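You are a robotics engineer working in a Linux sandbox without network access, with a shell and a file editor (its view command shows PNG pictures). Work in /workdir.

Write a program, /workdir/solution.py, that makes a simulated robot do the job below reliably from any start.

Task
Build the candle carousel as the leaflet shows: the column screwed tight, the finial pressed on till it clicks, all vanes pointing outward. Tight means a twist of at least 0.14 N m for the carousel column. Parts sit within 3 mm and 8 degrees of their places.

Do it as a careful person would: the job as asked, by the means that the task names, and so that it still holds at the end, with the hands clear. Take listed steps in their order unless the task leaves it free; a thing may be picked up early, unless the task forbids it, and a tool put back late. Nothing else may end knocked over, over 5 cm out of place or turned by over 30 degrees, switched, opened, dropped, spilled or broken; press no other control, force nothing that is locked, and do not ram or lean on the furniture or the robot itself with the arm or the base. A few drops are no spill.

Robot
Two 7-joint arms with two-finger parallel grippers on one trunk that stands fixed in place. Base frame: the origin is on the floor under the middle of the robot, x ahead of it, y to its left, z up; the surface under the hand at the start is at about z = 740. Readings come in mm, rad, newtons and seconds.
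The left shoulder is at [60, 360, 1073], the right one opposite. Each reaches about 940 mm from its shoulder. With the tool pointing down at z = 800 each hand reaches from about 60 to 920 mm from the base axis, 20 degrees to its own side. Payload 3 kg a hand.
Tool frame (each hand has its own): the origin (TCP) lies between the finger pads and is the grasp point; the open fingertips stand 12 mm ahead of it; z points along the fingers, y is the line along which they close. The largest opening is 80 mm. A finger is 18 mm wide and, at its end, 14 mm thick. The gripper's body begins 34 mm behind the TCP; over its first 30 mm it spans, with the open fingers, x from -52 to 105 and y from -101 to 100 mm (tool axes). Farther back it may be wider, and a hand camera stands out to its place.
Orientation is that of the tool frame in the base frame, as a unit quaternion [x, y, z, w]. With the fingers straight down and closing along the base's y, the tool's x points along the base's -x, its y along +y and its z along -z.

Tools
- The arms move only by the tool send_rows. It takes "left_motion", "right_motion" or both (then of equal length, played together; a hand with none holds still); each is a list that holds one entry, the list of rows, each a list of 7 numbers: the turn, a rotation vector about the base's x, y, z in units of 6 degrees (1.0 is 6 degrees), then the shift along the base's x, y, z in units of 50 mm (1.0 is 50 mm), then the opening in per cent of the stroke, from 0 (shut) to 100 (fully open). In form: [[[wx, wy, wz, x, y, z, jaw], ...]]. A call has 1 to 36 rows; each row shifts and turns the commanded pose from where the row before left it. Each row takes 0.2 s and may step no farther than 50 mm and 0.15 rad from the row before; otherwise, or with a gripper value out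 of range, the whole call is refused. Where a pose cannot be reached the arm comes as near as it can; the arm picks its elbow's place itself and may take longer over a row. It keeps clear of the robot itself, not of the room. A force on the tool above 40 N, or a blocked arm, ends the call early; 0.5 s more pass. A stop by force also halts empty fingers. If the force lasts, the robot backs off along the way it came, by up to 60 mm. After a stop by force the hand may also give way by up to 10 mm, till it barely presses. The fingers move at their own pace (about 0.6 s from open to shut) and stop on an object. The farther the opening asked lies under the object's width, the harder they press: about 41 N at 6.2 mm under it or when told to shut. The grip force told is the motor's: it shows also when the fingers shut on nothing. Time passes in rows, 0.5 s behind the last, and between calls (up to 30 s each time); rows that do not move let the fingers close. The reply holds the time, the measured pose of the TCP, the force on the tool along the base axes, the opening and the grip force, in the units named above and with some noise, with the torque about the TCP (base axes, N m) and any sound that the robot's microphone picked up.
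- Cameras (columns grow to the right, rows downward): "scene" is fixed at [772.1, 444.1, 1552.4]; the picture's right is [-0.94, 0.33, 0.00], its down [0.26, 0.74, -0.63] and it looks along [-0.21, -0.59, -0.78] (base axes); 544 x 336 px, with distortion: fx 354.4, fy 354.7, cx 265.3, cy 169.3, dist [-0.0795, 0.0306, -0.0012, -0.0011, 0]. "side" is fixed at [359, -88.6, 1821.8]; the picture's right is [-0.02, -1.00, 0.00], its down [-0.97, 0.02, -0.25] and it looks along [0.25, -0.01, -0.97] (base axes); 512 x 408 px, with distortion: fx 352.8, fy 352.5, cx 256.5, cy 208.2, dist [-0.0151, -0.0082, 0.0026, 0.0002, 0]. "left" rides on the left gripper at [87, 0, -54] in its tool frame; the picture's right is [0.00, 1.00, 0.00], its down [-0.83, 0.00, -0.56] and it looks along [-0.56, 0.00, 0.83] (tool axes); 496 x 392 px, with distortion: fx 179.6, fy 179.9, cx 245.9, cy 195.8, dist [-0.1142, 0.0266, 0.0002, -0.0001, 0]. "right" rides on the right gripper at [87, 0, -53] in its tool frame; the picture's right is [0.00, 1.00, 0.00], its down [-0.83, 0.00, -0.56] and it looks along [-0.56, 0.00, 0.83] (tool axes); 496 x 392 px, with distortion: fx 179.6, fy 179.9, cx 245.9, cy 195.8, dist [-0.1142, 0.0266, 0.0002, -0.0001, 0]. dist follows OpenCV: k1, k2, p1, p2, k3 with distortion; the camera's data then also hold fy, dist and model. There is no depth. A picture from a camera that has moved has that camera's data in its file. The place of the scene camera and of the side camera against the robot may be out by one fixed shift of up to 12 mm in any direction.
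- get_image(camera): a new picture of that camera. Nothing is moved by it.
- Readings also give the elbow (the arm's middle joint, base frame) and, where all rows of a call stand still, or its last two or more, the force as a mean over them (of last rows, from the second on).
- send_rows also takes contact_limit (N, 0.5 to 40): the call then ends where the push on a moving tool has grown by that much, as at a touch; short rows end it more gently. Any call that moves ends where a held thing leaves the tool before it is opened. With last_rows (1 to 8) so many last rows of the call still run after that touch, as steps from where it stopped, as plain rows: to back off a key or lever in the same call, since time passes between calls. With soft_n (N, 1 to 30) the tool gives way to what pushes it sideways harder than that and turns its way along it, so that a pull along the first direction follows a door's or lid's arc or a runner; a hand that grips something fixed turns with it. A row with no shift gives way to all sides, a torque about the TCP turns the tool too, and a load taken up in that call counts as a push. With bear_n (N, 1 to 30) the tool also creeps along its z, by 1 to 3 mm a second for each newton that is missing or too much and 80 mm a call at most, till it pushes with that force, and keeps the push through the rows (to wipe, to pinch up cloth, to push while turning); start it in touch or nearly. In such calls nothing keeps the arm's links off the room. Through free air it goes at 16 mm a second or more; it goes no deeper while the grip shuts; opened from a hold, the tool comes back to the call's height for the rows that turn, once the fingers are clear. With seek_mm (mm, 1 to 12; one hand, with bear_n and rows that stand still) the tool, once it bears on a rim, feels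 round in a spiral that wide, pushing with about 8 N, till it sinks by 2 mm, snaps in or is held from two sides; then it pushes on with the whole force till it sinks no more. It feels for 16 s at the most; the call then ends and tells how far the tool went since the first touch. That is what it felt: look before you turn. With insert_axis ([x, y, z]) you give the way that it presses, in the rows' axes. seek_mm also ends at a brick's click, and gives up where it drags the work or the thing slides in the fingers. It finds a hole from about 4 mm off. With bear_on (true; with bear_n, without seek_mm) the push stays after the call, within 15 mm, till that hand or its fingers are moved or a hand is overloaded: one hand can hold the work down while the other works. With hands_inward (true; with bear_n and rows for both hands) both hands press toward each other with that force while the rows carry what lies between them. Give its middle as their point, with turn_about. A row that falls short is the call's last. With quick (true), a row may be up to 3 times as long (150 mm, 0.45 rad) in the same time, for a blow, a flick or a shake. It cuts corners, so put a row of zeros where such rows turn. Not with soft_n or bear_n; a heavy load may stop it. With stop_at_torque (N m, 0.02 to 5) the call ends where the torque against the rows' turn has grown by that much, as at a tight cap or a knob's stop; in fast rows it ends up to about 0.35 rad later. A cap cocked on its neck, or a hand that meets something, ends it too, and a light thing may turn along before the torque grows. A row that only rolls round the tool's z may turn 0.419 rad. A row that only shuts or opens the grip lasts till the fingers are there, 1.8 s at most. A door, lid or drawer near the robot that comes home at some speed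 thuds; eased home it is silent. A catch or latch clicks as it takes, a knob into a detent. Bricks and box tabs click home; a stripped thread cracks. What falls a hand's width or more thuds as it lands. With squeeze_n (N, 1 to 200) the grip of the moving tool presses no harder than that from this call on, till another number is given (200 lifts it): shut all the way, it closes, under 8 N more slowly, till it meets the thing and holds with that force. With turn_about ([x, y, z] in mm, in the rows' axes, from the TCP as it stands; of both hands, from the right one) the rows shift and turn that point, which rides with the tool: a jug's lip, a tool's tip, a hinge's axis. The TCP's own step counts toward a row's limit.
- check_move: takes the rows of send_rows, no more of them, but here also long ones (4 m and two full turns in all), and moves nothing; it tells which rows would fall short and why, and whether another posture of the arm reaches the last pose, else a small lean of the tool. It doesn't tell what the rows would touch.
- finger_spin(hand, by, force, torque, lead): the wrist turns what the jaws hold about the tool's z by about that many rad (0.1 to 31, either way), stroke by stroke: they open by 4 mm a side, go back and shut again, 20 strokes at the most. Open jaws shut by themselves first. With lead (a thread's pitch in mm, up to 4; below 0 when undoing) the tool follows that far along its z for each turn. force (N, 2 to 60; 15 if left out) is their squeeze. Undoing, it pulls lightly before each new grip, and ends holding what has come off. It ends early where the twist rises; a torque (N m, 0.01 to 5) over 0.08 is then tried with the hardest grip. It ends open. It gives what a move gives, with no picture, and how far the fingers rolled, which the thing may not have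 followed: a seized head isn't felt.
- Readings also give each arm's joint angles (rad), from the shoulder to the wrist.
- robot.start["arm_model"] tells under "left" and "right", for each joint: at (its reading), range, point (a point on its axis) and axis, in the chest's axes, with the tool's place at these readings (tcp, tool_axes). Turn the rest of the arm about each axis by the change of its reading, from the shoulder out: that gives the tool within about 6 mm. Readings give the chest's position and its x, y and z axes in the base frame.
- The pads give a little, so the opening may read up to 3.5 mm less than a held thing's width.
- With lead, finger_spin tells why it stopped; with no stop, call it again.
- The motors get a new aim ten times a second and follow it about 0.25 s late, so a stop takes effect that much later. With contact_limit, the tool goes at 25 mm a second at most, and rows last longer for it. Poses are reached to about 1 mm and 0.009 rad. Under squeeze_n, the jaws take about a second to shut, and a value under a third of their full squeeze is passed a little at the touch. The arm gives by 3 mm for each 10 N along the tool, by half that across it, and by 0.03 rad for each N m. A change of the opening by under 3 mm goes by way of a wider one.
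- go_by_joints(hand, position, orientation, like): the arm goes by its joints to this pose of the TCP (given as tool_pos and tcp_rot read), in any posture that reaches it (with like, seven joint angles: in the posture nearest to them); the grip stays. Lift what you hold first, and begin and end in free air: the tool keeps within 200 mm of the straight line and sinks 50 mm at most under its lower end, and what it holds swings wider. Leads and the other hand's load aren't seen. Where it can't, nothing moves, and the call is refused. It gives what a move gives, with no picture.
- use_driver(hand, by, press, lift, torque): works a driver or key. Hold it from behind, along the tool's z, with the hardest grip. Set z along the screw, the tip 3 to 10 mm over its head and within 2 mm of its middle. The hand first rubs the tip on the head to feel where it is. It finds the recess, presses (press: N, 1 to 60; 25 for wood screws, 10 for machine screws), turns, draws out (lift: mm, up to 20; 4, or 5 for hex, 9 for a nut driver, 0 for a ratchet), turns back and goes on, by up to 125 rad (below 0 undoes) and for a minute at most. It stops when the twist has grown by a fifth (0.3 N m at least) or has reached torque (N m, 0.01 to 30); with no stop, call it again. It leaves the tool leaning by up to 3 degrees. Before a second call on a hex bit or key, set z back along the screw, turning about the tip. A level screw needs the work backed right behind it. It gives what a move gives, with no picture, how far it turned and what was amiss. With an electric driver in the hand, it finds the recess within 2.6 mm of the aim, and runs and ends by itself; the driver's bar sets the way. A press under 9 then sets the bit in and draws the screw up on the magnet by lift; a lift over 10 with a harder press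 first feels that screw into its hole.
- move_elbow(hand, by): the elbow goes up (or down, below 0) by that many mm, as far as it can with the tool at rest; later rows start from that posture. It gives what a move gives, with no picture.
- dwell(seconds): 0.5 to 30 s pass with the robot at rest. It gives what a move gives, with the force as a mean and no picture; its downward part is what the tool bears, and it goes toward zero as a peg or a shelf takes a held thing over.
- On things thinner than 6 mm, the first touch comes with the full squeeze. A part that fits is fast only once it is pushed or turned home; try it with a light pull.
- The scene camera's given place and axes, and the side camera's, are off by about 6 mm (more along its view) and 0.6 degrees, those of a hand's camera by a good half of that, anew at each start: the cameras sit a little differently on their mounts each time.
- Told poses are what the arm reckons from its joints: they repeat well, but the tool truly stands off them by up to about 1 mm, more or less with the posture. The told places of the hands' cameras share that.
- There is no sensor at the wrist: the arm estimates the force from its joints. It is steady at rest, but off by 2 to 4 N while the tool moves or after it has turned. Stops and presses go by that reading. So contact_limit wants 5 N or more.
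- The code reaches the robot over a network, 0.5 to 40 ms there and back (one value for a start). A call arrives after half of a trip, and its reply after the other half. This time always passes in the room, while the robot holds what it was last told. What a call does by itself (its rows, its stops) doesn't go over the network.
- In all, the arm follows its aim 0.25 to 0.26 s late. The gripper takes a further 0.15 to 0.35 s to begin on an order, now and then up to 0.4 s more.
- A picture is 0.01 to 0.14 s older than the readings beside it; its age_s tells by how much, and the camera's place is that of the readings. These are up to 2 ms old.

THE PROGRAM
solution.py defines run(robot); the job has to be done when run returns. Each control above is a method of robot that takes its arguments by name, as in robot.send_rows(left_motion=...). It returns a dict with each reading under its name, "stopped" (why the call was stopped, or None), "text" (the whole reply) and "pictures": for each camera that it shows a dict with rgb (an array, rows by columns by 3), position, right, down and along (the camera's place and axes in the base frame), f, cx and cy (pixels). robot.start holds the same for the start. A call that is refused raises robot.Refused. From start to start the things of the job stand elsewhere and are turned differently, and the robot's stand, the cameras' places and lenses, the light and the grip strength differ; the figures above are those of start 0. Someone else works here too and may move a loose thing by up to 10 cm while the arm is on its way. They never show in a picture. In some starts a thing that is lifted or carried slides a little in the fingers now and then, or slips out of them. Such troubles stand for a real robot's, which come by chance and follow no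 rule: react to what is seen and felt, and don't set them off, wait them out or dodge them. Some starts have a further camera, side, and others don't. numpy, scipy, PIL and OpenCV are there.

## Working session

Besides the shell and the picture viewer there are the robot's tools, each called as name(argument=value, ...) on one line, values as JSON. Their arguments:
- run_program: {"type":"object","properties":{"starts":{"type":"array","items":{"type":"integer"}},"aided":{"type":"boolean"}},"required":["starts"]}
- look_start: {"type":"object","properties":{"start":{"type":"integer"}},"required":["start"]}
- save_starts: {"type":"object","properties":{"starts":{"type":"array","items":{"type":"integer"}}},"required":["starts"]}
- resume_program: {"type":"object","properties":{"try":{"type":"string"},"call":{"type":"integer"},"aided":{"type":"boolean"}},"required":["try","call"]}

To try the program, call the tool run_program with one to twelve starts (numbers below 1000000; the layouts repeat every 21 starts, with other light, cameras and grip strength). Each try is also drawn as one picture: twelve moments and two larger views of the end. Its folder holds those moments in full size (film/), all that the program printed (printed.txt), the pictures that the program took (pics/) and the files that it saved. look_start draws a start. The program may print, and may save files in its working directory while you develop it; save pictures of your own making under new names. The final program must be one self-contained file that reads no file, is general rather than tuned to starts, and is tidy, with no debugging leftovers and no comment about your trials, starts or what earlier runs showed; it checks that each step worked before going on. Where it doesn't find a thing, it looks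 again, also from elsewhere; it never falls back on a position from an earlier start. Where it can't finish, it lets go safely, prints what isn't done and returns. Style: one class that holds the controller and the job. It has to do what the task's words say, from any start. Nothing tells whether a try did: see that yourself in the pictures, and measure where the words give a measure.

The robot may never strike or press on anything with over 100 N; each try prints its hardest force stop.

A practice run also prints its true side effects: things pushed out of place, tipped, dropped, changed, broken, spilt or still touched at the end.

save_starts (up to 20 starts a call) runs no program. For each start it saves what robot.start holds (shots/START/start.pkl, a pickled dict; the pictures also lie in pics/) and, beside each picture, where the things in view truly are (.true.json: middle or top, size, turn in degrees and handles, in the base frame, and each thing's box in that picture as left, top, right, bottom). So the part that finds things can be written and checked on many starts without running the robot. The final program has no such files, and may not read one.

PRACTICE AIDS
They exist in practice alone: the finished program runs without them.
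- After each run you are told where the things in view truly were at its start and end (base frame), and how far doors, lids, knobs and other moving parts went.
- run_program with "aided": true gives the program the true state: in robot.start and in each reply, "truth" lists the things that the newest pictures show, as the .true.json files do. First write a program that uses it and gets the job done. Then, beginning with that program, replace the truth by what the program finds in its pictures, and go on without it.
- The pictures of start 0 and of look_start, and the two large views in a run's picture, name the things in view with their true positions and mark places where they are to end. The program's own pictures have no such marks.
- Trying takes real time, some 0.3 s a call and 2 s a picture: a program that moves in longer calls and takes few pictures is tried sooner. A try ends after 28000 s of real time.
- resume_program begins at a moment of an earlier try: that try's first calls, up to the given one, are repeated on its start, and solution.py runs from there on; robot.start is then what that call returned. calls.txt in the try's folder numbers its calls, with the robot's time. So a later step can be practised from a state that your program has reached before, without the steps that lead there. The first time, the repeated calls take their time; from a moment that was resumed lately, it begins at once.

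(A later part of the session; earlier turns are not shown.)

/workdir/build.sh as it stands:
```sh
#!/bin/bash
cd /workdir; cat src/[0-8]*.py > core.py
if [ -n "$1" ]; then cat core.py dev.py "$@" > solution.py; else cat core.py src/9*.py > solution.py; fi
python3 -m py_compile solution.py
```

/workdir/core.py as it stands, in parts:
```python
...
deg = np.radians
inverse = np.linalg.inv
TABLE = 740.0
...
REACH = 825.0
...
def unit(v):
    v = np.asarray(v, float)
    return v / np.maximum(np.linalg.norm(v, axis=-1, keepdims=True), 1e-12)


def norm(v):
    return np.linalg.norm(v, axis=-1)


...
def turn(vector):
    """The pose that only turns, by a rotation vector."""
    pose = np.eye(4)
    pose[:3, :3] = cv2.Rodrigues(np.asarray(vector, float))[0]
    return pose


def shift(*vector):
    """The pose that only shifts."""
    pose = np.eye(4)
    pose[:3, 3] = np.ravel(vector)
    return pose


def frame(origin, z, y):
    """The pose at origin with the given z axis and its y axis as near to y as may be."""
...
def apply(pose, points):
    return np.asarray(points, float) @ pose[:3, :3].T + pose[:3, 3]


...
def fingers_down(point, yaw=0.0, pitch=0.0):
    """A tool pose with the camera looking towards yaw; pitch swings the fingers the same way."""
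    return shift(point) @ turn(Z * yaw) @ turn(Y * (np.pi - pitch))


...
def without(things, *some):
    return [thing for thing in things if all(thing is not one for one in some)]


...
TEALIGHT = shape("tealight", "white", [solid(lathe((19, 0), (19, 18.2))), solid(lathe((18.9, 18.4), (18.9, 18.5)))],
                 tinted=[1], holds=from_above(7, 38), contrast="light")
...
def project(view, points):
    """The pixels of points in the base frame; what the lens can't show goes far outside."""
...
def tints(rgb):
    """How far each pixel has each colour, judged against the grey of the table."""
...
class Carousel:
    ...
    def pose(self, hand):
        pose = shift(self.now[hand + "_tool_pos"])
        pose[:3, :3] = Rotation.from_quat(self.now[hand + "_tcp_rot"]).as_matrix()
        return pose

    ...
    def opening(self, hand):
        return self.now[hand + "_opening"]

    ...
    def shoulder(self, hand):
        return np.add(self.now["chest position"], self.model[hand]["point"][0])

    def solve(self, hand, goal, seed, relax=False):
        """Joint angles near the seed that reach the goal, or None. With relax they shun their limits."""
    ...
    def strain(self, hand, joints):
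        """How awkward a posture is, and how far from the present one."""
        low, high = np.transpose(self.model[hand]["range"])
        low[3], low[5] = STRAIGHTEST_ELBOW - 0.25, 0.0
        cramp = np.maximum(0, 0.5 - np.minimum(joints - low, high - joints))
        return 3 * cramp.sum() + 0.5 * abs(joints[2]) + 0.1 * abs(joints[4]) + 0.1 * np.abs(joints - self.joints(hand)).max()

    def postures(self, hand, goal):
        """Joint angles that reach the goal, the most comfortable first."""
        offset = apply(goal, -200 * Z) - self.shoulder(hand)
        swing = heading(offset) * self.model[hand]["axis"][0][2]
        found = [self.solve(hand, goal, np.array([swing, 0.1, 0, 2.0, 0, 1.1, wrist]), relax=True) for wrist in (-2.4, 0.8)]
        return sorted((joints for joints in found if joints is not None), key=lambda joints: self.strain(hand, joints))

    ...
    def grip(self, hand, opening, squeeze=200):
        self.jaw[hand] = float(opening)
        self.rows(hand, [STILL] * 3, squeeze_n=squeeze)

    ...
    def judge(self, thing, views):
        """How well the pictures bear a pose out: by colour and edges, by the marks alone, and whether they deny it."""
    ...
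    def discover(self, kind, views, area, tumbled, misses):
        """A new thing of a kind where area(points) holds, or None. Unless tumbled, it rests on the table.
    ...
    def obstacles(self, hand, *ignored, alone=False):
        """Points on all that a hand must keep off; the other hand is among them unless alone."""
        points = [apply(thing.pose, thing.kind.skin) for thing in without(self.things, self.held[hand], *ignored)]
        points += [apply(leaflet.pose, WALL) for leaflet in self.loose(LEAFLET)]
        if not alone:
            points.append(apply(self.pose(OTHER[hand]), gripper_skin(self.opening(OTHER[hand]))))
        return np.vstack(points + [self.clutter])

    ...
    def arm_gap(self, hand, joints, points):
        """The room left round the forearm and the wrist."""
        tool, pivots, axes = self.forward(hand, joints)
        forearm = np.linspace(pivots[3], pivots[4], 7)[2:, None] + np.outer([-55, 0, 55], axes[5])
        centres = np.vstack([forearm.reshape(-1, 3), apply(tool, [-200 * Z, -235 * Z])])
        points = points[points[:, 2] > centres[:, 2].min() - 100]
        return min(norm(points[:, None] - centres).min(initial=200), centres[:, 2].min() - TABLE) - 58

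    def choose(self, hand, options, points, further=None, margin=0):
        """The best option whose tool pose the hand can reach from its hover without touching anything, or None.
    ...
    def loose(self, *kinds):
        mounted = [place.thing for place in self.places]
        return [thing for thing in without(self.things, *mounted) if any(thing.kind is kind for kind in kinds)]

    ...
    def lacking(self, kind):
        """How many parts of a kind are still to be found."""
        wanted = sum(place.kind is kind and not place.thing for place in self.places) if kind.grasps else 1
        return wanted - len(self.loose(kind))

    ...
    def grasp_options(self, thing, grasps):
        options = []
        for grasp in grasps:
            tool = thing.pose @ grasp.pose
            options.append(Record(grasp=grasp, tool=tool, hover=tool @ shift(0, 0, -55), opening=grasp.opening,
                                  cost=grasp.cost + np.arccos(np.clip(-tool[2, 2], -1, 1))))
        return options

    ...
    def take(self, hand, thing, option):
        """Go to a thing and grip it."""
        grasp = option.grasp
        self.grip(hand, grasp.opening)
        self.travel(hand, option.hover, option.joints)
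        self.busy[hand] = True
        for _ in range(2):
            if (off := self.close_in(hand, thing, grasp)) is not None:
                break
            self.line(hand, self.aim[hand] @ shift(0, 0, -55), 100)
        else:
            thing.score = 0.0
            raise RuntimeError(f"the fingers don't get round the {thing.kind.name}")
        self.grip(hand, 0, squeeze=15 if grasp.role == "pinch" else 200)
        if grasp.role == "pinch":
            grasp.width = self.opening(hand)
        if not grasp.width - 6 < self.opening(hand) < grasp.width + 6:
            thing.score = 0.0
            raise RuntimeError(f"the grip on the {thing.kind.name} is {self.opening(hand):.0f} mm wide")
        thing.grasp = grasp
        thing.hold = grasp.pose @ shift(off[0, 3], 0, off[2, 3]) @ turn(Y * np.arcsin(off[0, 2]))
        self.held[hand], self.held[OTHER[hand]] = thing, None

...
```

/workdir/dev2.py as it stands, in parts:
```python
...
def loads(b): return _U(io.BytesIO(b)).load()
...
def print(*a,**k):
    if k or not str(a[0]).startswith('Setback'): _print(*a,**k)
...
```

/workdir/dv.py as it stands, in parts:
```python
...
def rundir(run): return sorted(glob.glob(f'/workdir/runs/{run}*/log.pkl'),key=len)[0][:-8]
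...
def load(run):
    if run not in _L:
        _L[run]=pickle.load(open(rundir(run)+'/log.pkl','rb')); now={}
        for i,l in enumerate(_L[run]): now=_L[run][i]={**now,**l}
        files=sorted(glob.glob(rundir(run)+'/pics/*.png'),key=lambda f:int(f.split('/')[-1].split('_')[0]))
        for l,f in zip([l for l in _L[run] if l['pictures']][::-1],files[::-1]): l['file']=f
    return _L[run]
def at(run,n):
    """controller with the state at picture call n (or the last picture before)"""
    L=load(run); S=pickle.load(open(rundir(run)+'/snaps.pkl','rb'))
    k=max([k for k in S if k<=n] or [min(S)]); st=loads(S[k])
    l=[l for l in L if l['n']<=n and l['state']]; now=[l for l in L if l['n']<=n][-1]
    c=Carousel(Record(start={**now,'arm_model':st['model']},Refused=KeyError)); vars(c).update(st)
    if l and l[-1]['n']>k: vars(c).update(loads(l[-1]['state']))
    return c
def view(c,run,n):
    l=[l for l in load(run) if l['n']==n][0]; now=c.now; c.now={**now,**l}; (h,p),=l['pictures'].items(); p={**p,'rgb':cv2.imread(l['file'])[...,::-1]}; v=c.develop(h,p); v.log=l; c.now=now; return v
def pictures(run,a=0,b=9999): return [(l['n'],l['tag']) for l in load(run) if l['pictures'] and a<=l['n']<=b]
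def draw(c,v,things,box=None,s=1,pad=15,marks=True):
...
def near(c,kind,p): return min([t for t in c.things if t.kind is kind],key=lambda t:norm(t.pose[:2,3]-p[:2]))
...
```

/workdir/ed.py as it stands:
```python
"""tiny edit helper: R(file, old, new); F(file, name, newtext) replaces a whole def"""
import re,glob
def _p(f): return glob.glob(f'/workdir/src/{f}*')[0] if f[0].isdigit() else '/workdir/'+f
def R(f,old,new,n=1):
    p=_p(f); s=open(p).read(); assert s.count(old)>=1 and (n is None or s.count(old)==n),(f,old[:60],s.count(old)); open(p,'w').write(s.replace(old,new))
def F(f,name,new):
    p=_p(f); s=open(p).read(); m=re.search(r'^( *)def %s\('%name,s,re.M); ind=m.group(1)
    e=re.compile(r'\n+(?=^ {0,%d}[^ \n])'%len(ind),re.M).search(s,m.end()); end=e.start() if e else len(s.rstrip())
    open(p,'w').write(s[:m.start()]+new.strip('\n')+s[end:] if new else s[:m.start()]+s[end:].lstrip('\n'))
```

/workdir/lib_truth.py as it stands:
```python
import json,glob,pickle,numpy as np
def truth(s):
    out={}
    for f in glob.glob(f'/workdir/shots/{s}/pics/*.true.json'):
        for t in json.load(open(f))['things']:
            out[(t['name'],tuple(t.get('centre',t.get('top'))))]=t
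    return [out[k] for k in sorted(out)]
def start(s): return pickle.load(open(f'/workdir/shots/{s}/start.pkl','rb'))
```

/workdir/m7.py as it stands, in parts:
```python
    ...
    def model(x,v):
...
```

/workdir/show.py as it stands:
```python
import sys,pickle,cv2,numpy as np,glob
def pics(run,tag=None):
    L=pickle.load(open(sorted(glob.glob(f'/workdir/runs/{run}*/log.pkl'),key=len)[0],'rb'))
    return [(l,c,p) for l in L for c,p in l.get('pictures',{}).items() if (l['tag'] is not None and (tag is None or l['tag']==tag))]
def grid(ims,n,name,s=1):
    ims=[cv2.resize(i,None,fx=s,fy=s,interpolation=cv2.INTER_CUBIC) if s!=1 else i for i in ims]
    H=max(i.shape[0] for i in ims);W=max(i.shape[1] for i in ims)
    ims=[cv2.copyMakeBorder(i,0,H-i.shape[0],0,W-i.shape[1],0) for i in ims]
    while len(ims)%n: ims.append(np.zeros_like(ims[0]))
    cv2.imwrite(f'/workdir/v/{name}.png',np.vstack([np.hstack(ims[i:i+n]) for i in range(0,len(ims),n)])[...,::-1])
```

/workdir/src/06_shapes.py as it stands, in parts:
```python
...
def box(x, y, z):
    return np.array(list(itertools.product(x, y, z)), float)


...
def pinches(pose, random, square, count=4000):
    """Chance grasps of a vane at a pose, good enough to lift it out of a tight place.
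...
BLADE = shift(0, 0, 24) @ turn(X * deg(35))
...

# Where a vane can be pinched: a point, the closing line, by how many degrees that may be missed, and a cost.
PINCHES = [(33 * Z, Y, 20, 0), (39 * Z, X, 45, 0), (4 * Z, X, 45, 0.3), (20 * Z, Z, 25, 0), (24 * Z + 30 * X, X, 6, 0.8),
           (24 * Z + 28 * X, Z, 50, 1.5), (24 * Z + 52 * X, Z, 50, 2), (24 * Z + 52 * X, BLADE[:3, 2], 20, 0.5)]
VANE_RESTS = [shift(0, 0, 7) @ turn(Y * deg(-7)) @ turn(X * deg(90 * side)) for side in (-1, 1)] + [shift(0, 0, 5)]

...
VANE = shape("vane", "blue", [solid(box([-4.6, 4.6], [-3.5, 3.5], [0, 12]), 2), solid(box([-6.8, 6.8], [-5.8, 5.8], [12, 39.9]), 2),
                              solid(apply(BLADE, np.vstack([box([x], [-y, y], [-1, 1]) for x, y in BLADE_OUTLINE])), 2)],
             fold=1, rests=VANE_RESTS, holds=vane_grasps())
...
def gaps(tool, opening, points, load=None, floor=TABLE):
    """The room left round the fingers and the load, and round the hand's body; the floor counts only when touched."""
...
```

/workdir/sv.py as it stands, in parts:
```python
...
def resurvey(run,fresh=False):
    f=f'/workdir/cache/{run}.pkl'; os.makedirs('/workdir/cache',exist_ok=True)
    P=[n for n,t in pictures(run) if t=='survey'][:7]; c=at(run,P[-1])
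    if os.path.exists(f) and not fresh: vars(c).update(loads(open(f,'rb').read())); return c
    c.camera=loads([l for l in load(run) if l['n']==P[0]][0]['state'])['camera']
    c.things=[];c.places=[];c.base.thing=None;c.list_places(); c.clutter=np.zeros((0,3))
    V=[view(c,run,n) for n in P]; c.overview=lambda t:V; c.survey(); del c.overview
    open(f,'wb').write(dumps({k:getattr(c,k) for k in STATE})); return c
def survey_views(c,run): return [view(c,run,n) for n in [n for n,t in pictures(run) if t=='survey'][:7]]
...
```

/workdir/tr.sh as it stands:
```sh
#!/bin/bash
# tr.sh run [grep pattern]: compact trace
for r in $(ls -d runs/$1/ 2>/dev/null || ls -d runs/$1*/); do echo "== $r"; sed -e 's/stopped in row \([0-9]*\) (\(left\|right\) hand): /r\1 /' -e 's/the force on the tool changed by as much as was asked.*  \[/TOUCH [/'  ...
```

View /workdir/v/a.png

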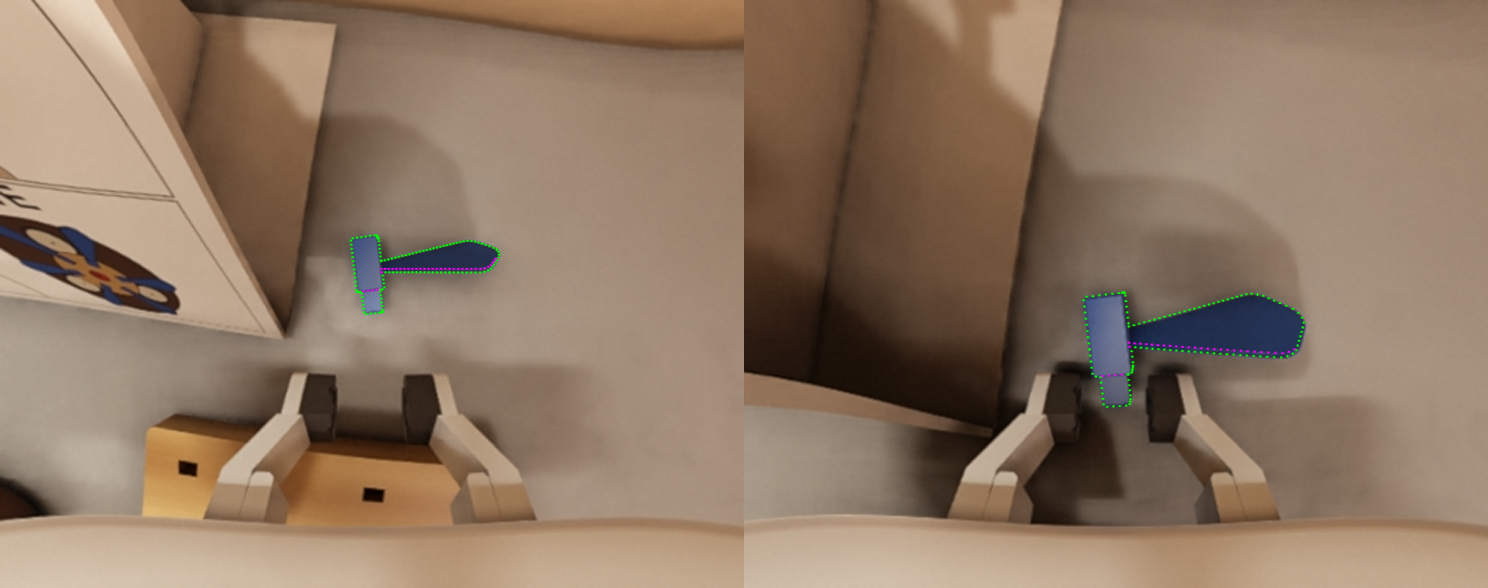

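```bash
cd /workdir && sed -n '/^def gripper(/,/^def gaps/p' src/06_shapes.py && cat > a.py <<'E'
from dv import *
import collections
for n in (796,861):
    c=at('023_start25',n); t=c.loose(VANE)[0]; print(t.pose[:3])
    pts=c.obstacles('right',alone=True)
    G=[]
    for k,p in enumerate(list(PINCHES)):
        import dv
        old=PINCHES[:]; PINCHES[:]=[p]
        g=pinches(t.pose,c.random,None,1500); PINCHES[:]=old
        R=collections.Counter(); best=[]
        for o in c.grasp_options(t,g):
            if max(norm(apply(q,-207*Z)-c.shoulder('right')) for q in (o.tool,o.hover))>REACH: R['far']+=1; continue
            f,b=gaps(o.tool,o.opening,pts)
            if f<0: R['fing']+=1; continue
            if b<0: R['body']+=1; continue
            J=c.postures('right',o.tool)
            if not J: R['ik']+=1; continue
            if c.solve('right',o.hover,J[0]) is None: R['hov']+=1; continue
            if c.arm_gap('right',J[0],pts)<0: R['arm']+=1; continue
            R['ok']+=1; best.append((round(o.cost,1),round(c.strain('right',J[0]),1),round(b)))
        print(k,len(g),dict(R),sorted(best)[:3])
print(c.model['right']['range'])
E
python3 a.py
```

```text
def gripper(opening):
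    """The hand as boxes (low corner, high corner) in the tool frame; the camera's come last."""
    boxes = []
    for side in (-1, 1):
        boxes.append([[-9, side * opening / 2, -10], [9, side * (opening / 2 + 14), 12]])
        boxes.append([[-10.5, side * (opening / 2 + 2), -34], [10.5, side * (opening / 2 + 27), -10]])
    boxes += [[[-31, -102, -100], [31, 102, -34]], [[-53, -40, -100], [-30, 40, -36]],
              [[-50, -50, -200], [50, 50, -100]],
              [[30, -12, -105], [75, 12, -55]], [[64, -20, -80], [106, 20, -34]]]
    return np.sort(boxes, axis=1)


def gripper_skin(opening):
    return np.vstack([box(*(np.linspace(low, high, int((high - low) / 9) + 2) for low, high in part.T))
                      for part in gripper(opening)])


def gaps(tool, opening, points, load=None, floor=TABLE):
[[  -0.32   -0.04   -0.95  946.55]
 [   0.94    0.12   -0.32 -444.73]
 [   0.12   -0.99   -0.    746.99]]
0 1500 {'fing': 644, 'far': 856} []
1 1348 {'far': 983, 'fing': 330, 'body': 33, 'ik': 2} []
2 1376 {'far': 1048, 'fing': 326, 'body': 2} []
3 1500 {'far': 1353, 'fing': 147} []
4 1495 {'fing': 534, 'far': 961} []
5 1500 {'far': 1247, 'body': 44, 'fing': 209} []
6 1500 {'far': 1137, 'fing': 363} []
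7 1500 {'far': 1498, 'fing': 2} []
[[  -0.16   -0.02    0.99  933.61]
 [  -0.98   -0.12   -0.16 -450.06]
 [   0.12   -0.99   -0.    746.98]]
0 1500 {'far': 1377, 'fing': 123} []
1 1348 {'far': 1130, 'fing': 196, 'body': 22} []
2 1376 {'far': 1054, 'fing': 309, 'body': 13} []
3 1500 {'far': 1500} []
4 1495 {'far': 1113, 'body': 146, 'fing': 236} []
5 1500 {'far': 1444, 'fing': 40, 'body': 13, 'ik': 3} []
6 1500 {'far': 1443, 'fing': 8, 'body': 37, 'ik': 12} []
7 1500 {'far': 532, 'fing': 960, 'body': 8} []
[[-2.86234, 2.86234], [-1.72788, 1.72788], [-2.86234, 2.86234], [0.10472, 3.03687], [-2.86234, 2.86234], [-0.57596, 3.12414], [-3.64774, 2.07694]]
```

```bash
cd /workdir && for r in runs/02[0-3]_*; do s=$(grep -h "SETBACK" $r/trace.txt | sed -e 's/.*SETBACK //' | sort | uniq -c | awk '{$1=$1};1' | tr '\n' ';' | cut -c1-200); echo "$(basename $r): $s"; done
```

```text
020_start10: 1 the vane doesn't sit in its place;1 the vane isn't where it was;
020_start14: 4 the right hand has no clear way;1 the right hand was stopped: stopped in row 10 (right hand): the force on the tool passed its limit at 40 N (the readings are from after the stop); the commanded pos
020_start3: 2 go_by_joints was refused: it found no way there; nothing moved;1 the holder isn't where it was;1 the right hand has no clear way;1 the vane doesn't go into its place;1 the vane isn't where it was;
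020_start9: 1 the vane doesn't sit in its place;1 the vane isn't where it was;4 there is no place to put the vane down;
021_start0: 3 no hand gets at the vane;1 the holder slipped out;1 the hub slipped out;
021_start1: 10 no hand gets at the vane;
021_start11: 1 the right hand has no clear way;1 the vane had to be laid elsewhere first;
021_start12: 6 no hand gets at the holder;3 no hand gets at the vane;1 the holder isn't where it was;
021_start13: 8 no hand gets at the vane;1 the tealight isn't where it was;1 the vane had to be laid elsewhere first;
021_start15: 10 the right hand has no clear way;1 the right hand was stopped: stopped in row 1 (right hand): the held thing left the tool; the commanded pose is now the measured one;
021_start2: 3 no hand gets at the vane;1 the tealight isn't where it was;1 the vane had to be laid elsewhere first;1 the vane sits awkwardly in the fingers;
021_start4: 10 no hand gets at the tealight;
021_start5: 5 no hand gets at the vane;1 the fingers don't get round the holder;2 the holder isn't where it was;1 the holder slipped out;1 the vane doesn't go into its place;
021_start6: 2 the fingers don't get round the vane;1 the vane sits awkwardly in the fingers;
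021_start7: 1 the column had to be laid elsewhere first;7 the left hand has no clear way;
021_start8: 2 no hand gets at the vane;1 the grip on the vane is 12 mm wide;3 the left hand has no clear way;3 the right hand has no clear way;1 the vane slipped out;
022_start1: 1 the vane doesn't sit in its place;
022_start10: 
022_start12: 1 a vane had to be laid elsewhere first;3 the fingers don't get round the vane;2 the holder isn't where it was;4 the hub isn't where it was;1 the tealight doesn't sit in its place;1 the vane doesn't s
022_start13: 1 a vane had to be laid elsewhere first;8 no hand gets at the vane;1 the base isn't where it was;1 the column doesn't sit in its place;1 the vane doesn't sit in its place;
022_start14: 6 the fingers don't get round the vane;3 the hub isn't where it was;1 the tealight isn't where it was;1 the vane can't be brought to its place;1 the vane doesn't sit in its place;
022_start15: 2 a vane had to be laid elsewhere first;4 the right hand was stopped: stopped in row 1 (right hand): the held thing left the tool; the commanded pose is now the measured one;1 the tealight isn't where
022_start16: 1 the fingers don't get round the vane;1 the finial isn't where it was;8 the hub isn't where it was;1 the vane doesn't sit in its place;1 the vane isn't where it was;
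022_start3: 1 a vane had to be laid elsewhere first;2 the fingers don't get round the vane;2 the holder doesn't go into its place;1 the holder slipped out;1 the tealight doesn't go into its place;1 the vane lies 
022_start4: 1 a vane had to be laid elsewhere first;9 the hub isn't where it was;1 the vane doesn't sit in its place;1 the vane isn't where it was;
022_start5: 1 a vane had to be laid elsewhere first;1 the hub isn't where it was;2 the vane slipped out;
022_start8: 2 a vane had to be laid elsewhere first;5 the vane doesn't sit in its place;1 the vane slipped out;
022_start9: 9 no hand gets at a holder;1 the fingers don't get round the holder;2 the tealight doesn't sit in its place;
023_start17: 1 the holder isn't where it was;1 the vane has slid too far in the fingers;
023_start18: 2 a vane had to be laid elsewhere first;2 no hand gets at a tealight;1 the tealight isn't where it was;
023_start19: 1 a vane had to be laid elsewhere first;
023_start20: 1 a column had to be laid elsewhere first;1 the holder isn't where it was;
023_start25: 2 a vane had to be laid elsewhere first;11 no hand gets at a vane;1 the fingers don't get round the tealight;
023_start29: 2 a vane had to be laid elsewhere first;
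023_start3: 
023_start33: 2 a vane had to be laid elsewhere first;1 the vane has slid too far in the fingers;
023_start34: 1 a vane had to be laid elsewhere first;1 the vane has slid too far in the fingers;
023_start35: 1 the holder isn't where it was;
023_start37: 
023_start9: 1 a vane had to be laid elsewhere first;1 the vane slipped out;
```

```bash
cd /workdir && ./tr.sh 023_start18 . 170 | awk '$1>=176 && $1<=222' | head -40; ./tr.sh 023_start25 . 170 | awk '$1>=178 && $1<=200' | head -20;  ./tr.sh 023_start20 . 170 | awk '$1>=212 && $1<=232' | head -20
```

```text
 179 272 hold right 0.71 op 36.7 off [0.2 0. 0.2] [0. 0.1 0. ] err [0.3 0.8 -0.8] tilt 0/0
 179 272 locate holder 3 0.86/0.88 moved [0. -0.8 0. ] err [-0.1 0.4 -0.5] tilt 0/0
 182 276 settled [0.2 -0.4 -0.4]
 183 278 pressed True short [0.1 0.3 5.6] z 766.5 F [0.7, -0.5, -1.1]
 184 278 hold right 0.82 op 36.7 off [0.2 0. 0.2] [0. 0.1 0. ] err [1. 0.7 0. ] tilt 0/0
 184 278 confirm right tealight
 189 282 locate base 2 0.94/0.94 moved [0.1 -0.2 0.1] err [0.3 1. -0.9] tilt 0/0
 189 282 locate tealight 2 0.99/0.99 moved [0.1 -0.7 0.1] err [1.2 0.5 -1.4] tilt 1/0
 189 282 mount tealight
 189 282 set_aside tealight[865 328 774]
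 189 282 SETBACK no hand gets at a tealight
 189 282 mount tealight
 189 282 search tealight[865 328 774]
 198 310 -> tealight[808 226 899] 4 T 0.70 err [175.4 424.7 135.1] tilt 150/0
 198 310 set_aside tealight[808 226 899]
 198 310 SETBACK no hand gets at a tealight
 198 310 mount tealight
 198 310 search tealight[808 226 899]
 208 338 -> tealight[883 325 881] 4 T 0.70 err [248. 519.1 110.4] tilt 96/0
 208 338 take left tealight[883 325 881] ('top', 0.0, 1, 32)7.6
 214 348 MISSED tealight 2 0.24/0.28 moved [0. 0. 0.] err [248. 519.1 110.4] tilt 96/0
 214 348 SETBACK the tealight isn't where it was
 216 352 survey
 178 236 locate base 2 0.91/0.91 moved [-0.1 -0.2 -0.1] err [1.1 -0.4 0.5] tilt 0/0
 178 236 locate tealight 2 0.99/0.99 moved [-0.6 0.3 0.1] err [1.8 -0.7 0.1] tilt 1/0
 178 236 mount tealight
 178 236 take right tealight[738 97 758] ('top', 0.0, 1, -14)2.4
 181 245 locate tealight 1 0.67/0.67 moved [1.9 -0.2 -0. ] err [2.7 -0.7 0.4] tilt 0/0
 185 250 MISSED tealight 2 0.46/0.26 moved [0. 0. 0.] err [2.7 -0.7 0.4] tilt 0/0
 187 251 locate tealight 1 0.63/0.63 moved [-0.1 0.5 -0. ] err [2.6 -0.3 0.4] tilt 0/0
 191 255 MISSED tealight 2 0.43/0.24 moved [0. 0. 0.] err [2.6 -0.3 0.4] tilt 0/0
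 192 257 SETBACK the fingers don't get round the tealight
 194 259 mount tealight
 194 259 search tealight[740 98 758]
 200 272 -> tealight[737 97 758] 2 0.85 err [-0.4 -0.6 0.4] tilt 0/0
 213 294 locate base 2 0.91/0.90 moved [-0.1 -0.2 0. ] err [1.4 -1.4 -0.3] tilt 0/0
 213 294 locate tealight 2 0.94/0.90 moved [0.6 -0.7 0.1] err [1. -2.5 -1. ] tilt 0/0
 213 294 mount column
 213 294 set_aside column[368 -463 799]
 213 294 take right column[368 -463 799] ('top', 0.0, 1, 7)2.9
 216 301 locate column 1 0.86/0.86 moved [-1.9 0.5 -0. ] err [-0.3 -0.5 -0.7] tilt 0/0
 220 305 locate column 2 0.79/0.74 moved [0. -0.2 -0. ] err [-0.3 -0.7 -0.8] tilt 0/0
 222 309 put_down right
 227 320 SETBACK a column had to be laid elsewhere first
 227 320 mount column
 227 320 search column[580 39 799]
 231 325 -> column[581 37 799] 2 0.85 err [1.8 -0.6 -1. ] tilt 0/0
 231 325 take right column[581 37 799] ('top', 0.0, 1, 0)1.1
```

```bash
cd /workdir && python3 - <<'E'
from dv import *
ims=[]
run='023_start18'; print(pictures(run,189,215))
c=at(run,191); 
for n,_ in [pictures(run,189,215)[i] for i in (1,3,-1)]:
    c=at(run,n); v=view(c,run,n); ims.append(draw(c,v,c.loose(TEALIGHT),s=1))
run='023_start25'
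for n in (181,185,191):
    c=at(run,n+2); v=view(c,run,n); t=near(c,TEALIGHT,np.array([738,97])); ims.append(cv2.resize(draw(c,v,[t],box=60,s=4),(496,392)))
grid(ims,3,'a')
print([ (x['name'],x['centre']) for x in truth(18) if 'tall' in x['name'] or x['centre'][1]>200])
E
./tr.sh 023_start18 . 250 | head -5
```

```text
[(189, 'mount/confirm'), (192, 'mount/search'), (194, 'mount/search'), (196, 'mount/search'), (198, 'mount/search'), (201, 'mount/search'), (203, 'mount/search'), (205, 'mount/search'), (208, 'mount/search'), (212, 'mount/take'), (214, 'mount/take')]
[('tall tealight', [387.0, -186.0, 749.0]), ('tall tealight', [502.0, -159.0, 749.0]), ('tall tealight', [676.0, -89.0, 749.0])]
== runs/023_start18/
   0 0 survey
  17 21 locate base 3 0.90/0.95 moved [0. -0.1 0. ] err [-0.2 0.5 0. ] tilt 0/0
  17 21 tealight[1000 303 758] 0.37 vane[509 -292 751] 0.92 vane[882 -509 751] 0.76 vane[757 -601 751] 0.60 vane[773 -322 751] 0.91 vane[636 -583 751] 0.90 vane[545 -452 751] 0.83
  17 21 make_room
```

View /workdir/v/a.png

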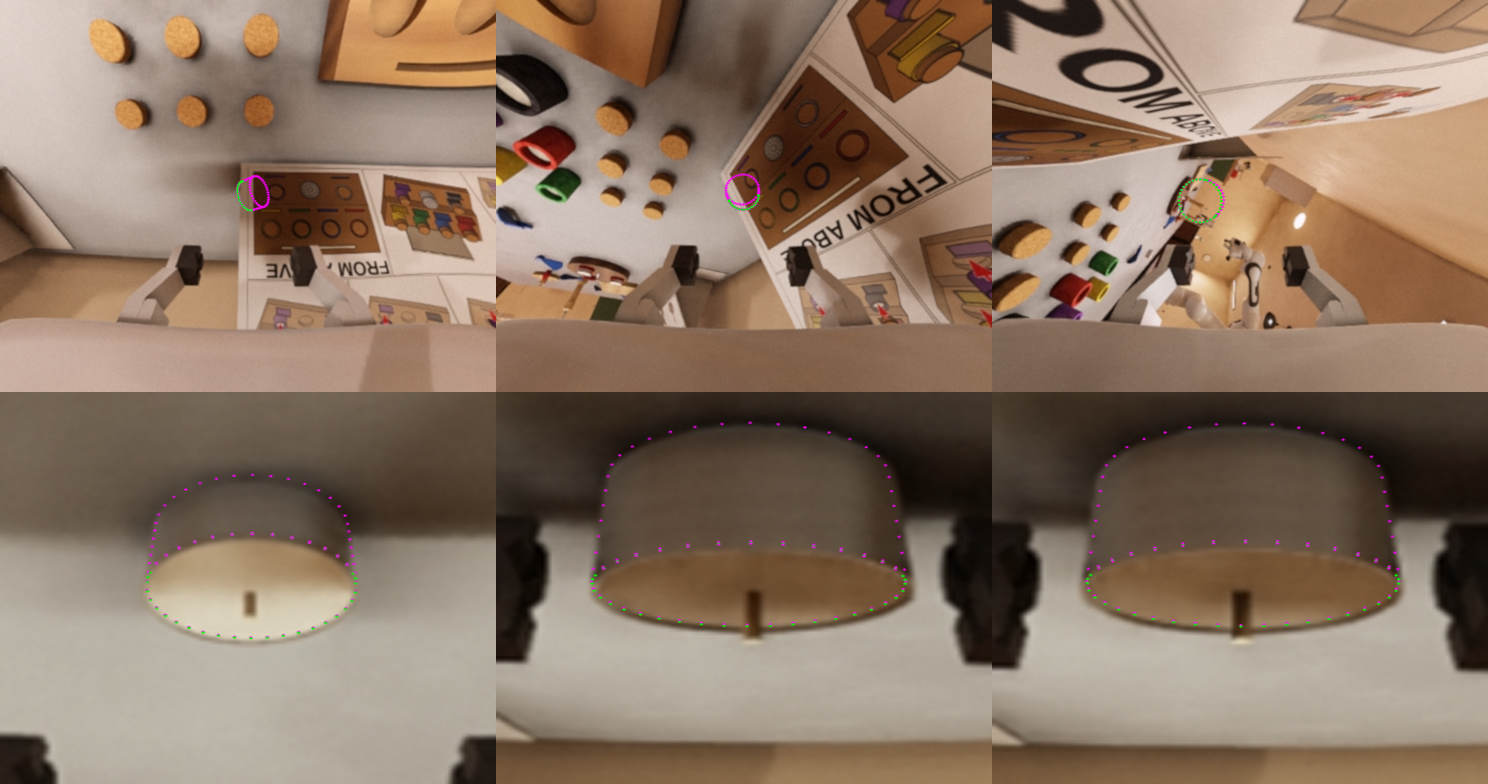

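```bash
cd /workdir && cat sv.py | head -30; python3 - <<'E'
from dv import *
ims=[]
for s in (3,9,17,18,19,20,25,29,33,34,35,37):
    run='023_start%d'%s
    S=pickle.load(open(rundir(run)+'/snaps.pkl','rb')); st=loads(S[min(S)])
    im=np.zeros((90,160,3),np.uint8)
    for p in st['table']: im[int((p[0]-200)/10),int((p[1]+900)/10)]=70
    for p in st['clutter']: im[int((p[0]-200)/10),int((p[1]+900)/10)]={10:(0,120,0),30:(0,255,0),50:(255,255,0),70:(255,0,0)}[int(p[2]-740)]
    for t in st['things']:
        for p in apply(t.pose,t.kind.skin)[::3]:
            i,j=int((p[0]-200)/10),int((p[1]+900)/10)
            if 0<=i<90: im[i,j]=(90,90,255)
    im[:,117]//=2; im[:,117]+=60
    ims.append(cv2.resize(im[::-1,::-1],None,fx=3,fy=3,interpolation=cv2.INTER_NEAREST))
    if s==18: print([(t.pose[:2,3],t.score) for t in st['things'] if t.kind is TEALIGHT])
grid(ims,3,'a')
import collections
Y=collections.defaultdict(list)
for s in range(21):
    for x in truth(s): Y[x['name']].append(x['centre'])
for k,v in Y.items(): v=np.array(v); print(k,len(v),v.min(0),v.max(0))
E
```

```text
"""re-run the survey offline on a run's logged pictures; caches the state"""
from dv import *
import os,time
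def resurvey(run,fresh=False):
    f=f'/workdir/cache/{run}.pkl'; os.makedirs('/workdir/cache',exist_ok=True)
    P=[n for n,t in pictures(run) if t=='survey'][:7]; c=at(run,P[-1])
    if os.path.exists(f) and not fresh: vars(c).update(loads(open(f,'rb').read())); return c
    c.camera=loads([l for l in load(run) if l['n']==P[0]][0]['state'])['camera']
    c.things=[];c.places=[];c.base.thing=None;c.list_places(); c.clutter=np.zeros((0,3))
    V=[view(c,run,n) for n in P]; c.overview=lambda t:V; c.survey(); del c.overview
    open(f,'wb').write(dumps({k:getattr(c,k) for k in STATE})); return c
def survey_views(c,run): return [view(c,run,n) for n in [n for n,t in pictures(run) if t=='survey'][:7]]
if __name__=='__main__':
    for run in sys.argv[1:]:
        t0=time.time(); c=resurvey(run,True); T=truth(int(run.split('start')[1])%21)
        print(run,'%.0fs'%(time.time()-t0),'leaflet',c.loose(LEAFLET)[0].pose[:2,3],'lack',{k.name:c.lacking(k) for k in KINDS.values() if c.lacking(k)})
        for t in c.things:
            if t.kind.name in NAMES:
                e,x=err(t,T)
                if norm(e)>3.5 or t.score<.7: print('   ',t.kind.name,apply(t.pose,t.kind.middle).round(),'%.2f'%t.score,'T'*t.tumbled,e)
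[(array([675.51, -89.05]), np.float32(0.94744426)), (array([1000.36,  302.72]), np.float32(0.36643207)), (array([ 502.13, -158.8 ]), np.float32(0.9673342))]
blue vane 126 [ 321. -698.  749.] [928.  38. 769.]
carousel base 21 [ 509. -269.  758.] [774. -52. 758.]
carousel column 21 [ 361. -677.  811.] [ 623. -222.  811.]
red finial 21 [ 397. -621.  758.] [ 812. -113.  758.]
tall tealight 63 [ 371. -256.  749.] [822. 212. 749.]
tealight holder 63 [ 365. -276.  746.] [864. 212. 746.]
vane hub 21 [ 335. -528.  762.] [627. -88. 762.]
```

View /workdir/v/a.png

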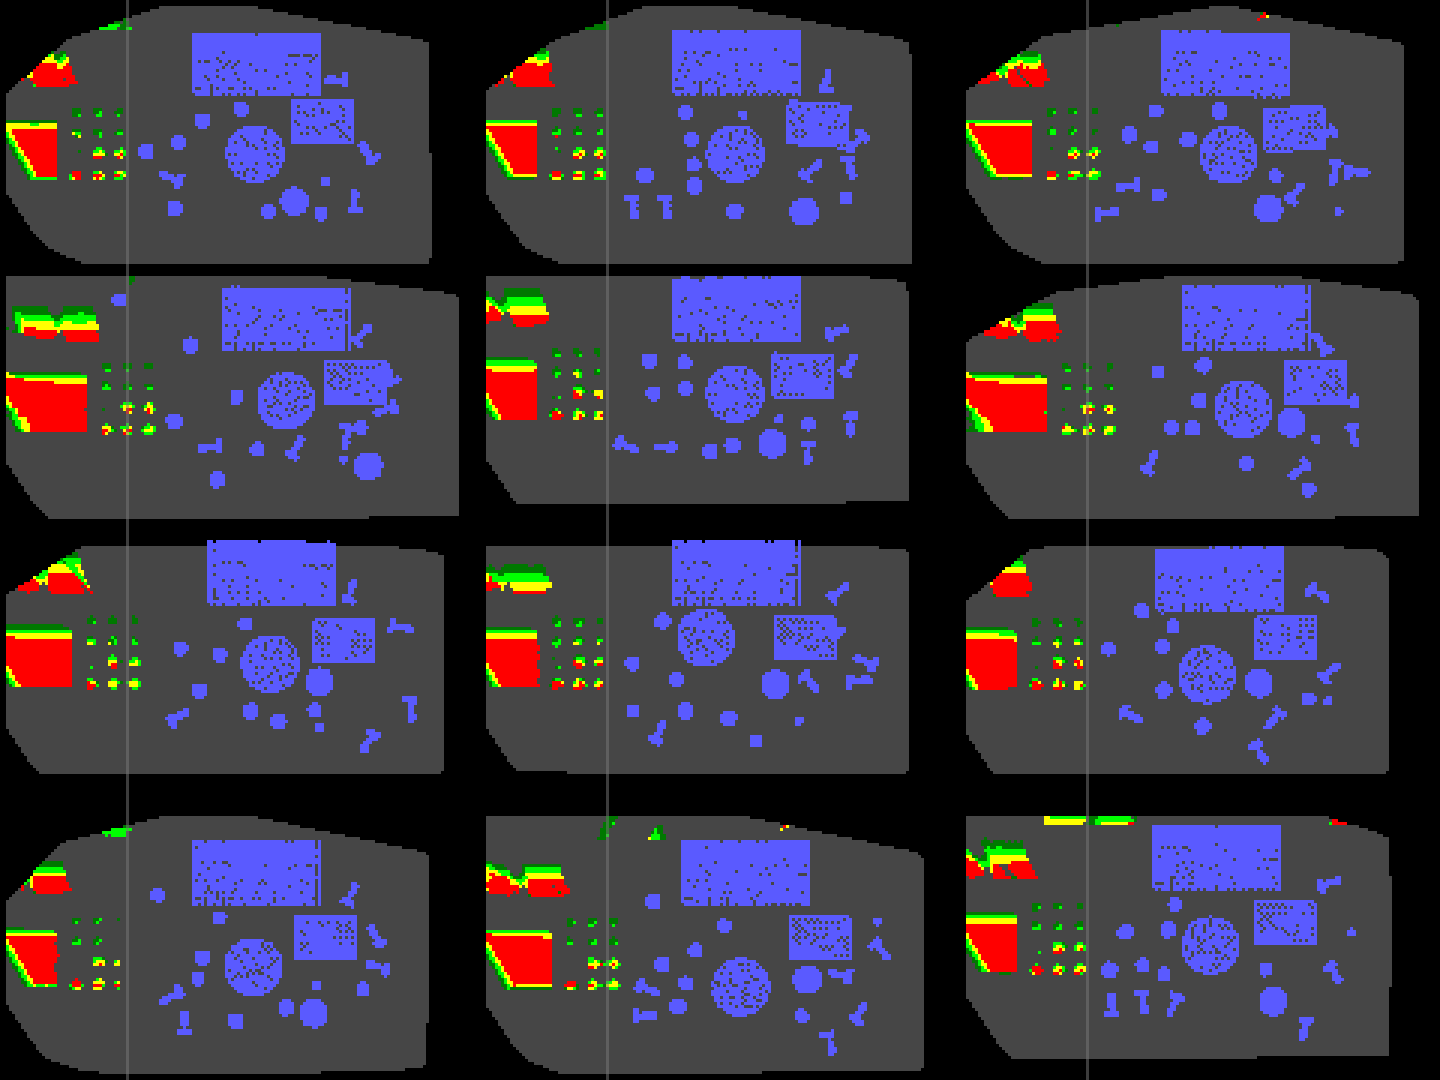

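```bash
cd /workdir && cat > a.py <<'E'
from sv import *
run='023_start18'
c=resurvey(run,True); V=survey_views(c,run)
c.things=without(c.things,*c.loose(TEALIGHT))
misses=[]
while c.lacking(TEALIGHT) and (t:=c.discover(TEALIGHT,V,in_work_area,False,misses)):
    c.things.append(t); print('found',t.pose[:3,3],t.score,len(misses))
print([(m.pose[:2,3].round().tolist(),round(float(m.score),2)) for m in misses])
t=Record(kind=TEALIGHT,pose=shift(387,-186,740))
ims=[]
for v in V:
    p=project(v,apply(t.pose,t.kind.middle))
    if 0<p[0]<496 and 0<p[1]<392:
        print(v.hand,p,c.judge(t,[v]).score)
        m=np.clip(p,40,[456,352]).astype(int)
        ims.append(draw(c,v,[t],box=40,s=3,marks=False)); ims.append(cv2.resize(np.uint8(v.tints['white'][m[1]-40:m[1]+40,m[0]-40:m[0]+40]*255)[...,None].repeat(3,2),None,fx=3,fy=3))
grid(ims,6,'a')
E
python3 a.py
```

```text
found [ 388.03 -186.06  739.93] 0.9587571 1
found [675.48 -88.97 739.99] 0.9695878 1
found [ 502.13 -158.74  739.96] 0.98461753 1
[([1000.0, 303.0], 0.42)]
left [92.71 95.96] 0.8215282
left [ 91.37 272.96] 0.8466013
right [453.63  99.19] 0.72990847
right [340.8   91.67] 0.9369549
right [211.4   89.85] 0.97291434
right [ 91.5  109.48] 0.7304946
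right [455.74 151.93] 0.87140375
```

View /workdir/v/a.png

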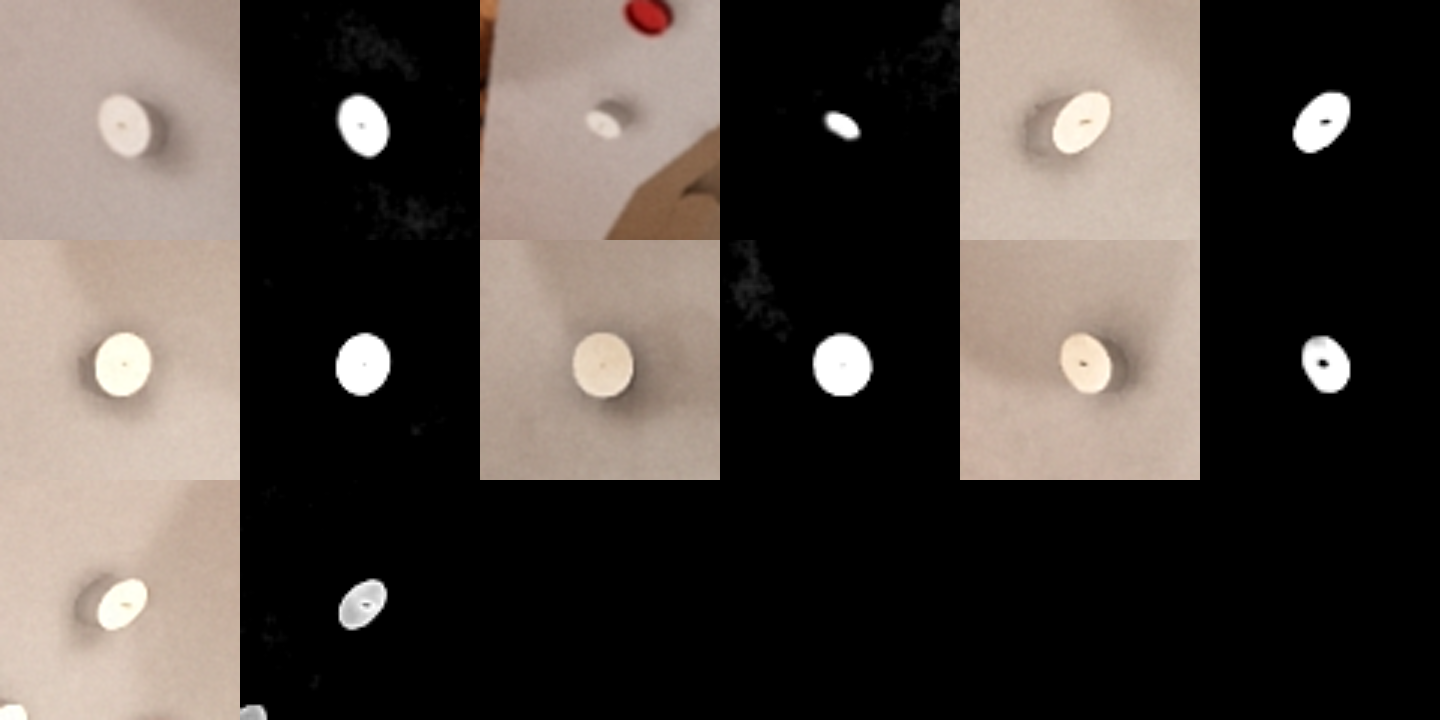

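```bash
cd /workdir && cp -r src bak/src_ctx7 && python3 - <<'E'
from ed import *
F('06','pinches','''
def pinches(pose, random, square, count=5000):
    """Chance grasps of a vane at a pose, good enough to lift it out of a tight or far place.

    It may turn as the fingers shut, unless they are to be square to its post, as a vane in a slot needs them.
    """
    found, skin = [], apply(pose, VANE.skin)
    for pinch in random.integers(2 if square else len(PINCHES), size=count):
        face, half, limit, cost = PINCHES[pinch]
        face, miss = pose @ face, unit(np.r_[random.normal(size=2), 0]) * random.uniform(0, 0 if square else limit)
        closing = (face @ turn(deg(miss)))[:3, 2] * random.choice([-1, 1])
        lean, depth, play, *spot = random.uniform([-50, 3, 2.5, -1, -1], [50, 10, 7, 1, 1])
        tool = frame(apply(face, [*np.multiply(spot, half), 0]), closing[2] * closing - Z, closing)
        tool = tool @ turn(Y * deg(lean)) @ shift(0, 0, depth - 12)
        for _ in range(2):
            local = apply(inverse(tool), skin)
            between = np.r_[local[(np.abs(local[:, 0]) < 11) & (local[:, 2] < 14), 1], 0]
            width = np.ptp(between)
            tool = tool @ shift(0, (between.min() + between.max()) / 2, 0)
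            lowest = tool[2, 3] + 12 * tool[2, 2] - np.abs(tool[2, :2]) @ [9, width / 2 + play + 14]
            tool = shift(0, 0, max(0, TABLE + 3 - lowest)) @ tool
        pads, line = apply(inverse(face) @ tool, PAD), (inverse(face) @ tool)[:3, 1]
        overlap = np.sum(np.all(np.abs(pads - pads[:, 2:] * line / line[2])[:, :2] < half, 1))
        if overlap >= 5 and width < 76 and tool[2, 2] < -0.5:
            found.append(Record(role="pinch", width=width, opening=min(80, width + 2 * play), pose=inverse(pose) @ tool,
                                cost=cost + norm(miss) / 15 + 8 / overlap + (7 - play) / 4))
    return found
''')
s=open('src/06_shapes.py').read()
a=s.index('# Where a vane can be pinched'); b=s.index('VANE_RESTS = ')
s=s[:a]+'''# Where a vane can be pinched: a face's frame, its half sides, by how many degrees its normal may be missed, and a cost.
PINCHES = [(frame(26 * Z, Y, Z), (6.8, 14), 20, 0), (frame(35 * Z, X, Z), (5.8, 5), 40, 0),
           (frame(10 * Z, X, Z), (4.5, 10), 40, 0.3), (frame(20 * Z, Z, Y), (5.5, 4.5), 25, 0),
           (BLADE @ shift(46 * X), (16, 12), 55, 0.3), (BLADE @ shift(22 * X), (8, 7), 55, 0.6)]
PAD = box(np.linspace(-6.5, 6.5, 5), [0], np.linspace(-3, 9.5, 5))
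'''+s[b:]
open('src/06_shapes.py','w').write(s)
R('50','''        self.grip(hand, 0, squeeze=15 if grasp.role == "pinch" else 200)
        if grasp.role == "pinch":
            grasp.width = self.opening(hand)
        if not grasp.width - 6 < self.opening(hand) < grasp.width + 6:''','''        self.grip(hand, 0, squeeze=7 if grasp.role == "pinch" else 200)
        if grasp.role == "pinch":
            self.grip(hand, 0, squeeze=20)
            grasp.width = self.opening(hand)
        if not max(0.7, grasp.width - 6) < self.opening(hand) < grasp.width + 6:''')
E
./build.sh; cat > a.py <<'E'
from dv import *
import collections,time
c=at('023_start25',861); t=c.loose(VANE)[0]
P0=t.pose
def best(pose):
    t.pose=pose; pts=c.obstacles('right',alone=True)
    for k in range(2):
        g=pinches(t.pose,c.random,None)
        o=c.choose('right',c.grasp_options(t,g),pts)
        if o: return o,len(g)
    return None,len(g)
c.streak=0
for P in (P0, shift(906.3,-457.7,740)@turn(Z*deg(-76))@VANE_RESTS[0]):
    t0=time.time(); o,n=best(P); print(n,time.time()-t0, o and (o.total,o.grasp.cost,o.grasp.width,o.opening,o.grasp.pose[:3,3],o.tool[:3,2],o.tool[:3,1]))
for x in (930,960):
  for side in (0,1):
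    out=[]
    for yaw in range(0,360,45):
        A=turn(Z*deg(yaw))@VANE_RESTS[side]; m=apply(A,VANE.middle)
        o,n=best(shift(x-m[0],-490-m[1],740)@A); out.append('%.1f'%o.grasp.cost if o else ' - ')
    print(x,side,*out,flush=True)
E
time python3 a.py
```

```text
922 3.4246768951416016 None
869 2.037342071533203 (np.float64(7.355768903453861), np.float64(3.042744296678876), np.float64(23.46305143656292), np.float64(35.87743232616072), array([  2.7 , -11.05,   6.26]), array([ 0.55,  0.03, -0.84]), array([ 0.03, -1.  , -0.01]))
930 0 2.3  -  2.5 5.0 2.6 5.1 3.1 3.1
930 1 1.8  -   -   -  2.8 4.2  -   - 
960 0  -   -   -   -   -   -   -   - 
960 1 2.4  -   -   -   -   -   -   - 
real	1m39.679s
user	1m39.103s
sys	0m0.095s
```

```bash
cd /workdir && cat > a.py <<'E'
from dv import *
import dv
c=at('023_start25',861)
for lim in (0.6,0.47):
  dv.STRAIGHTEST_ELBOW=lim
  for flip in (0,1):
    out=[]
    for L in (0,15,25,35,45,55):
        lo,hi=800,1000
        for _ in range(8):
            x=(lo+hi)/2; T=fingers_down([x,-470,757],deg(-7),deg(L))@turn(Z*np.pi*flip)
            J=c.postures('right',T)
            if J: lo=x; q=J[0]
            else: hi=x
        out.append('%d:%.0f'%(L,lo))
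    print(lim,flip,*out,q)
for s in range(21):
    for x in truth(s):
        d=norm(np.array(x['centre'][:2])-[60,-360])
        if d>790 and 'vane' in x['name']: print(s,x['name'],x['centre'],x['yaw'],x.get('tilt'),round(d))
E
time python3 a.py
```

```text
0.6 0 0:850 15:895 25:919 35:934 45:941 55:938 [-0.13  1.62  0.01  0.62 -0.05 -0.05  0.03]
0.6 1 0:850 15:895 25:919 35:934 45:941 55:938 [-0.13  1.62  0.01  0.62 -0.04 -0.05 -3.12]
0.47 0 0:852 15:898 25:920 35:936 45:943 55:938 [-0.14  1.62  0.02  0.61 -0.07 -0.05  0.05]
0.47 1 0:852 15:898 25:920 35:936 45:943 55:938 [-0.14  1.62  0.02  0.62 -0.06 -0.05 -3.1 ]
2 blue vane [832.0, -617.0, 751.0] -69.0 90 814
2 blue vane [900.0, -456.0, 751.0] -12.0 90 845
4 blue vane [804.0, -635.0, 751.0] -102.0 90 793
4 blue vane [928.0, -472.0, 751.0] -22.0 90 875
5 blue vane [873.0, -587.0, 751.0] -134.0 90 844
7 blue vane [869.0, -537.0, 751.0] 39.0 90 828
8 blue vane [925.0, -497.0, 751.0] -52.0 90 876
10 blue vane [833.0, -525.0, 751.0] -1.0 90 790
12 blue vane [920.0, -494.0, 751.0] -126.0 90 870
16 blue vane [854.0, -533.0, 751.0] -74.0 90 813
16 blue vane [855.0, -429.0, 751.0] -110.0 90 798
18 blue vane [882.0, -510.0, 751.0] -44.0 90 836
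19 blue vane [829.0, -154.0, 751.0] -119.0 90 796
19 blue vane [893.0, -492.0, 751.0] -79.0 90 843
20 blue vane [855.0, -502.0, 751.0] 32.0 90 808
real	0m4.927s
user	0m4.887s
sys	0m0.105s
```

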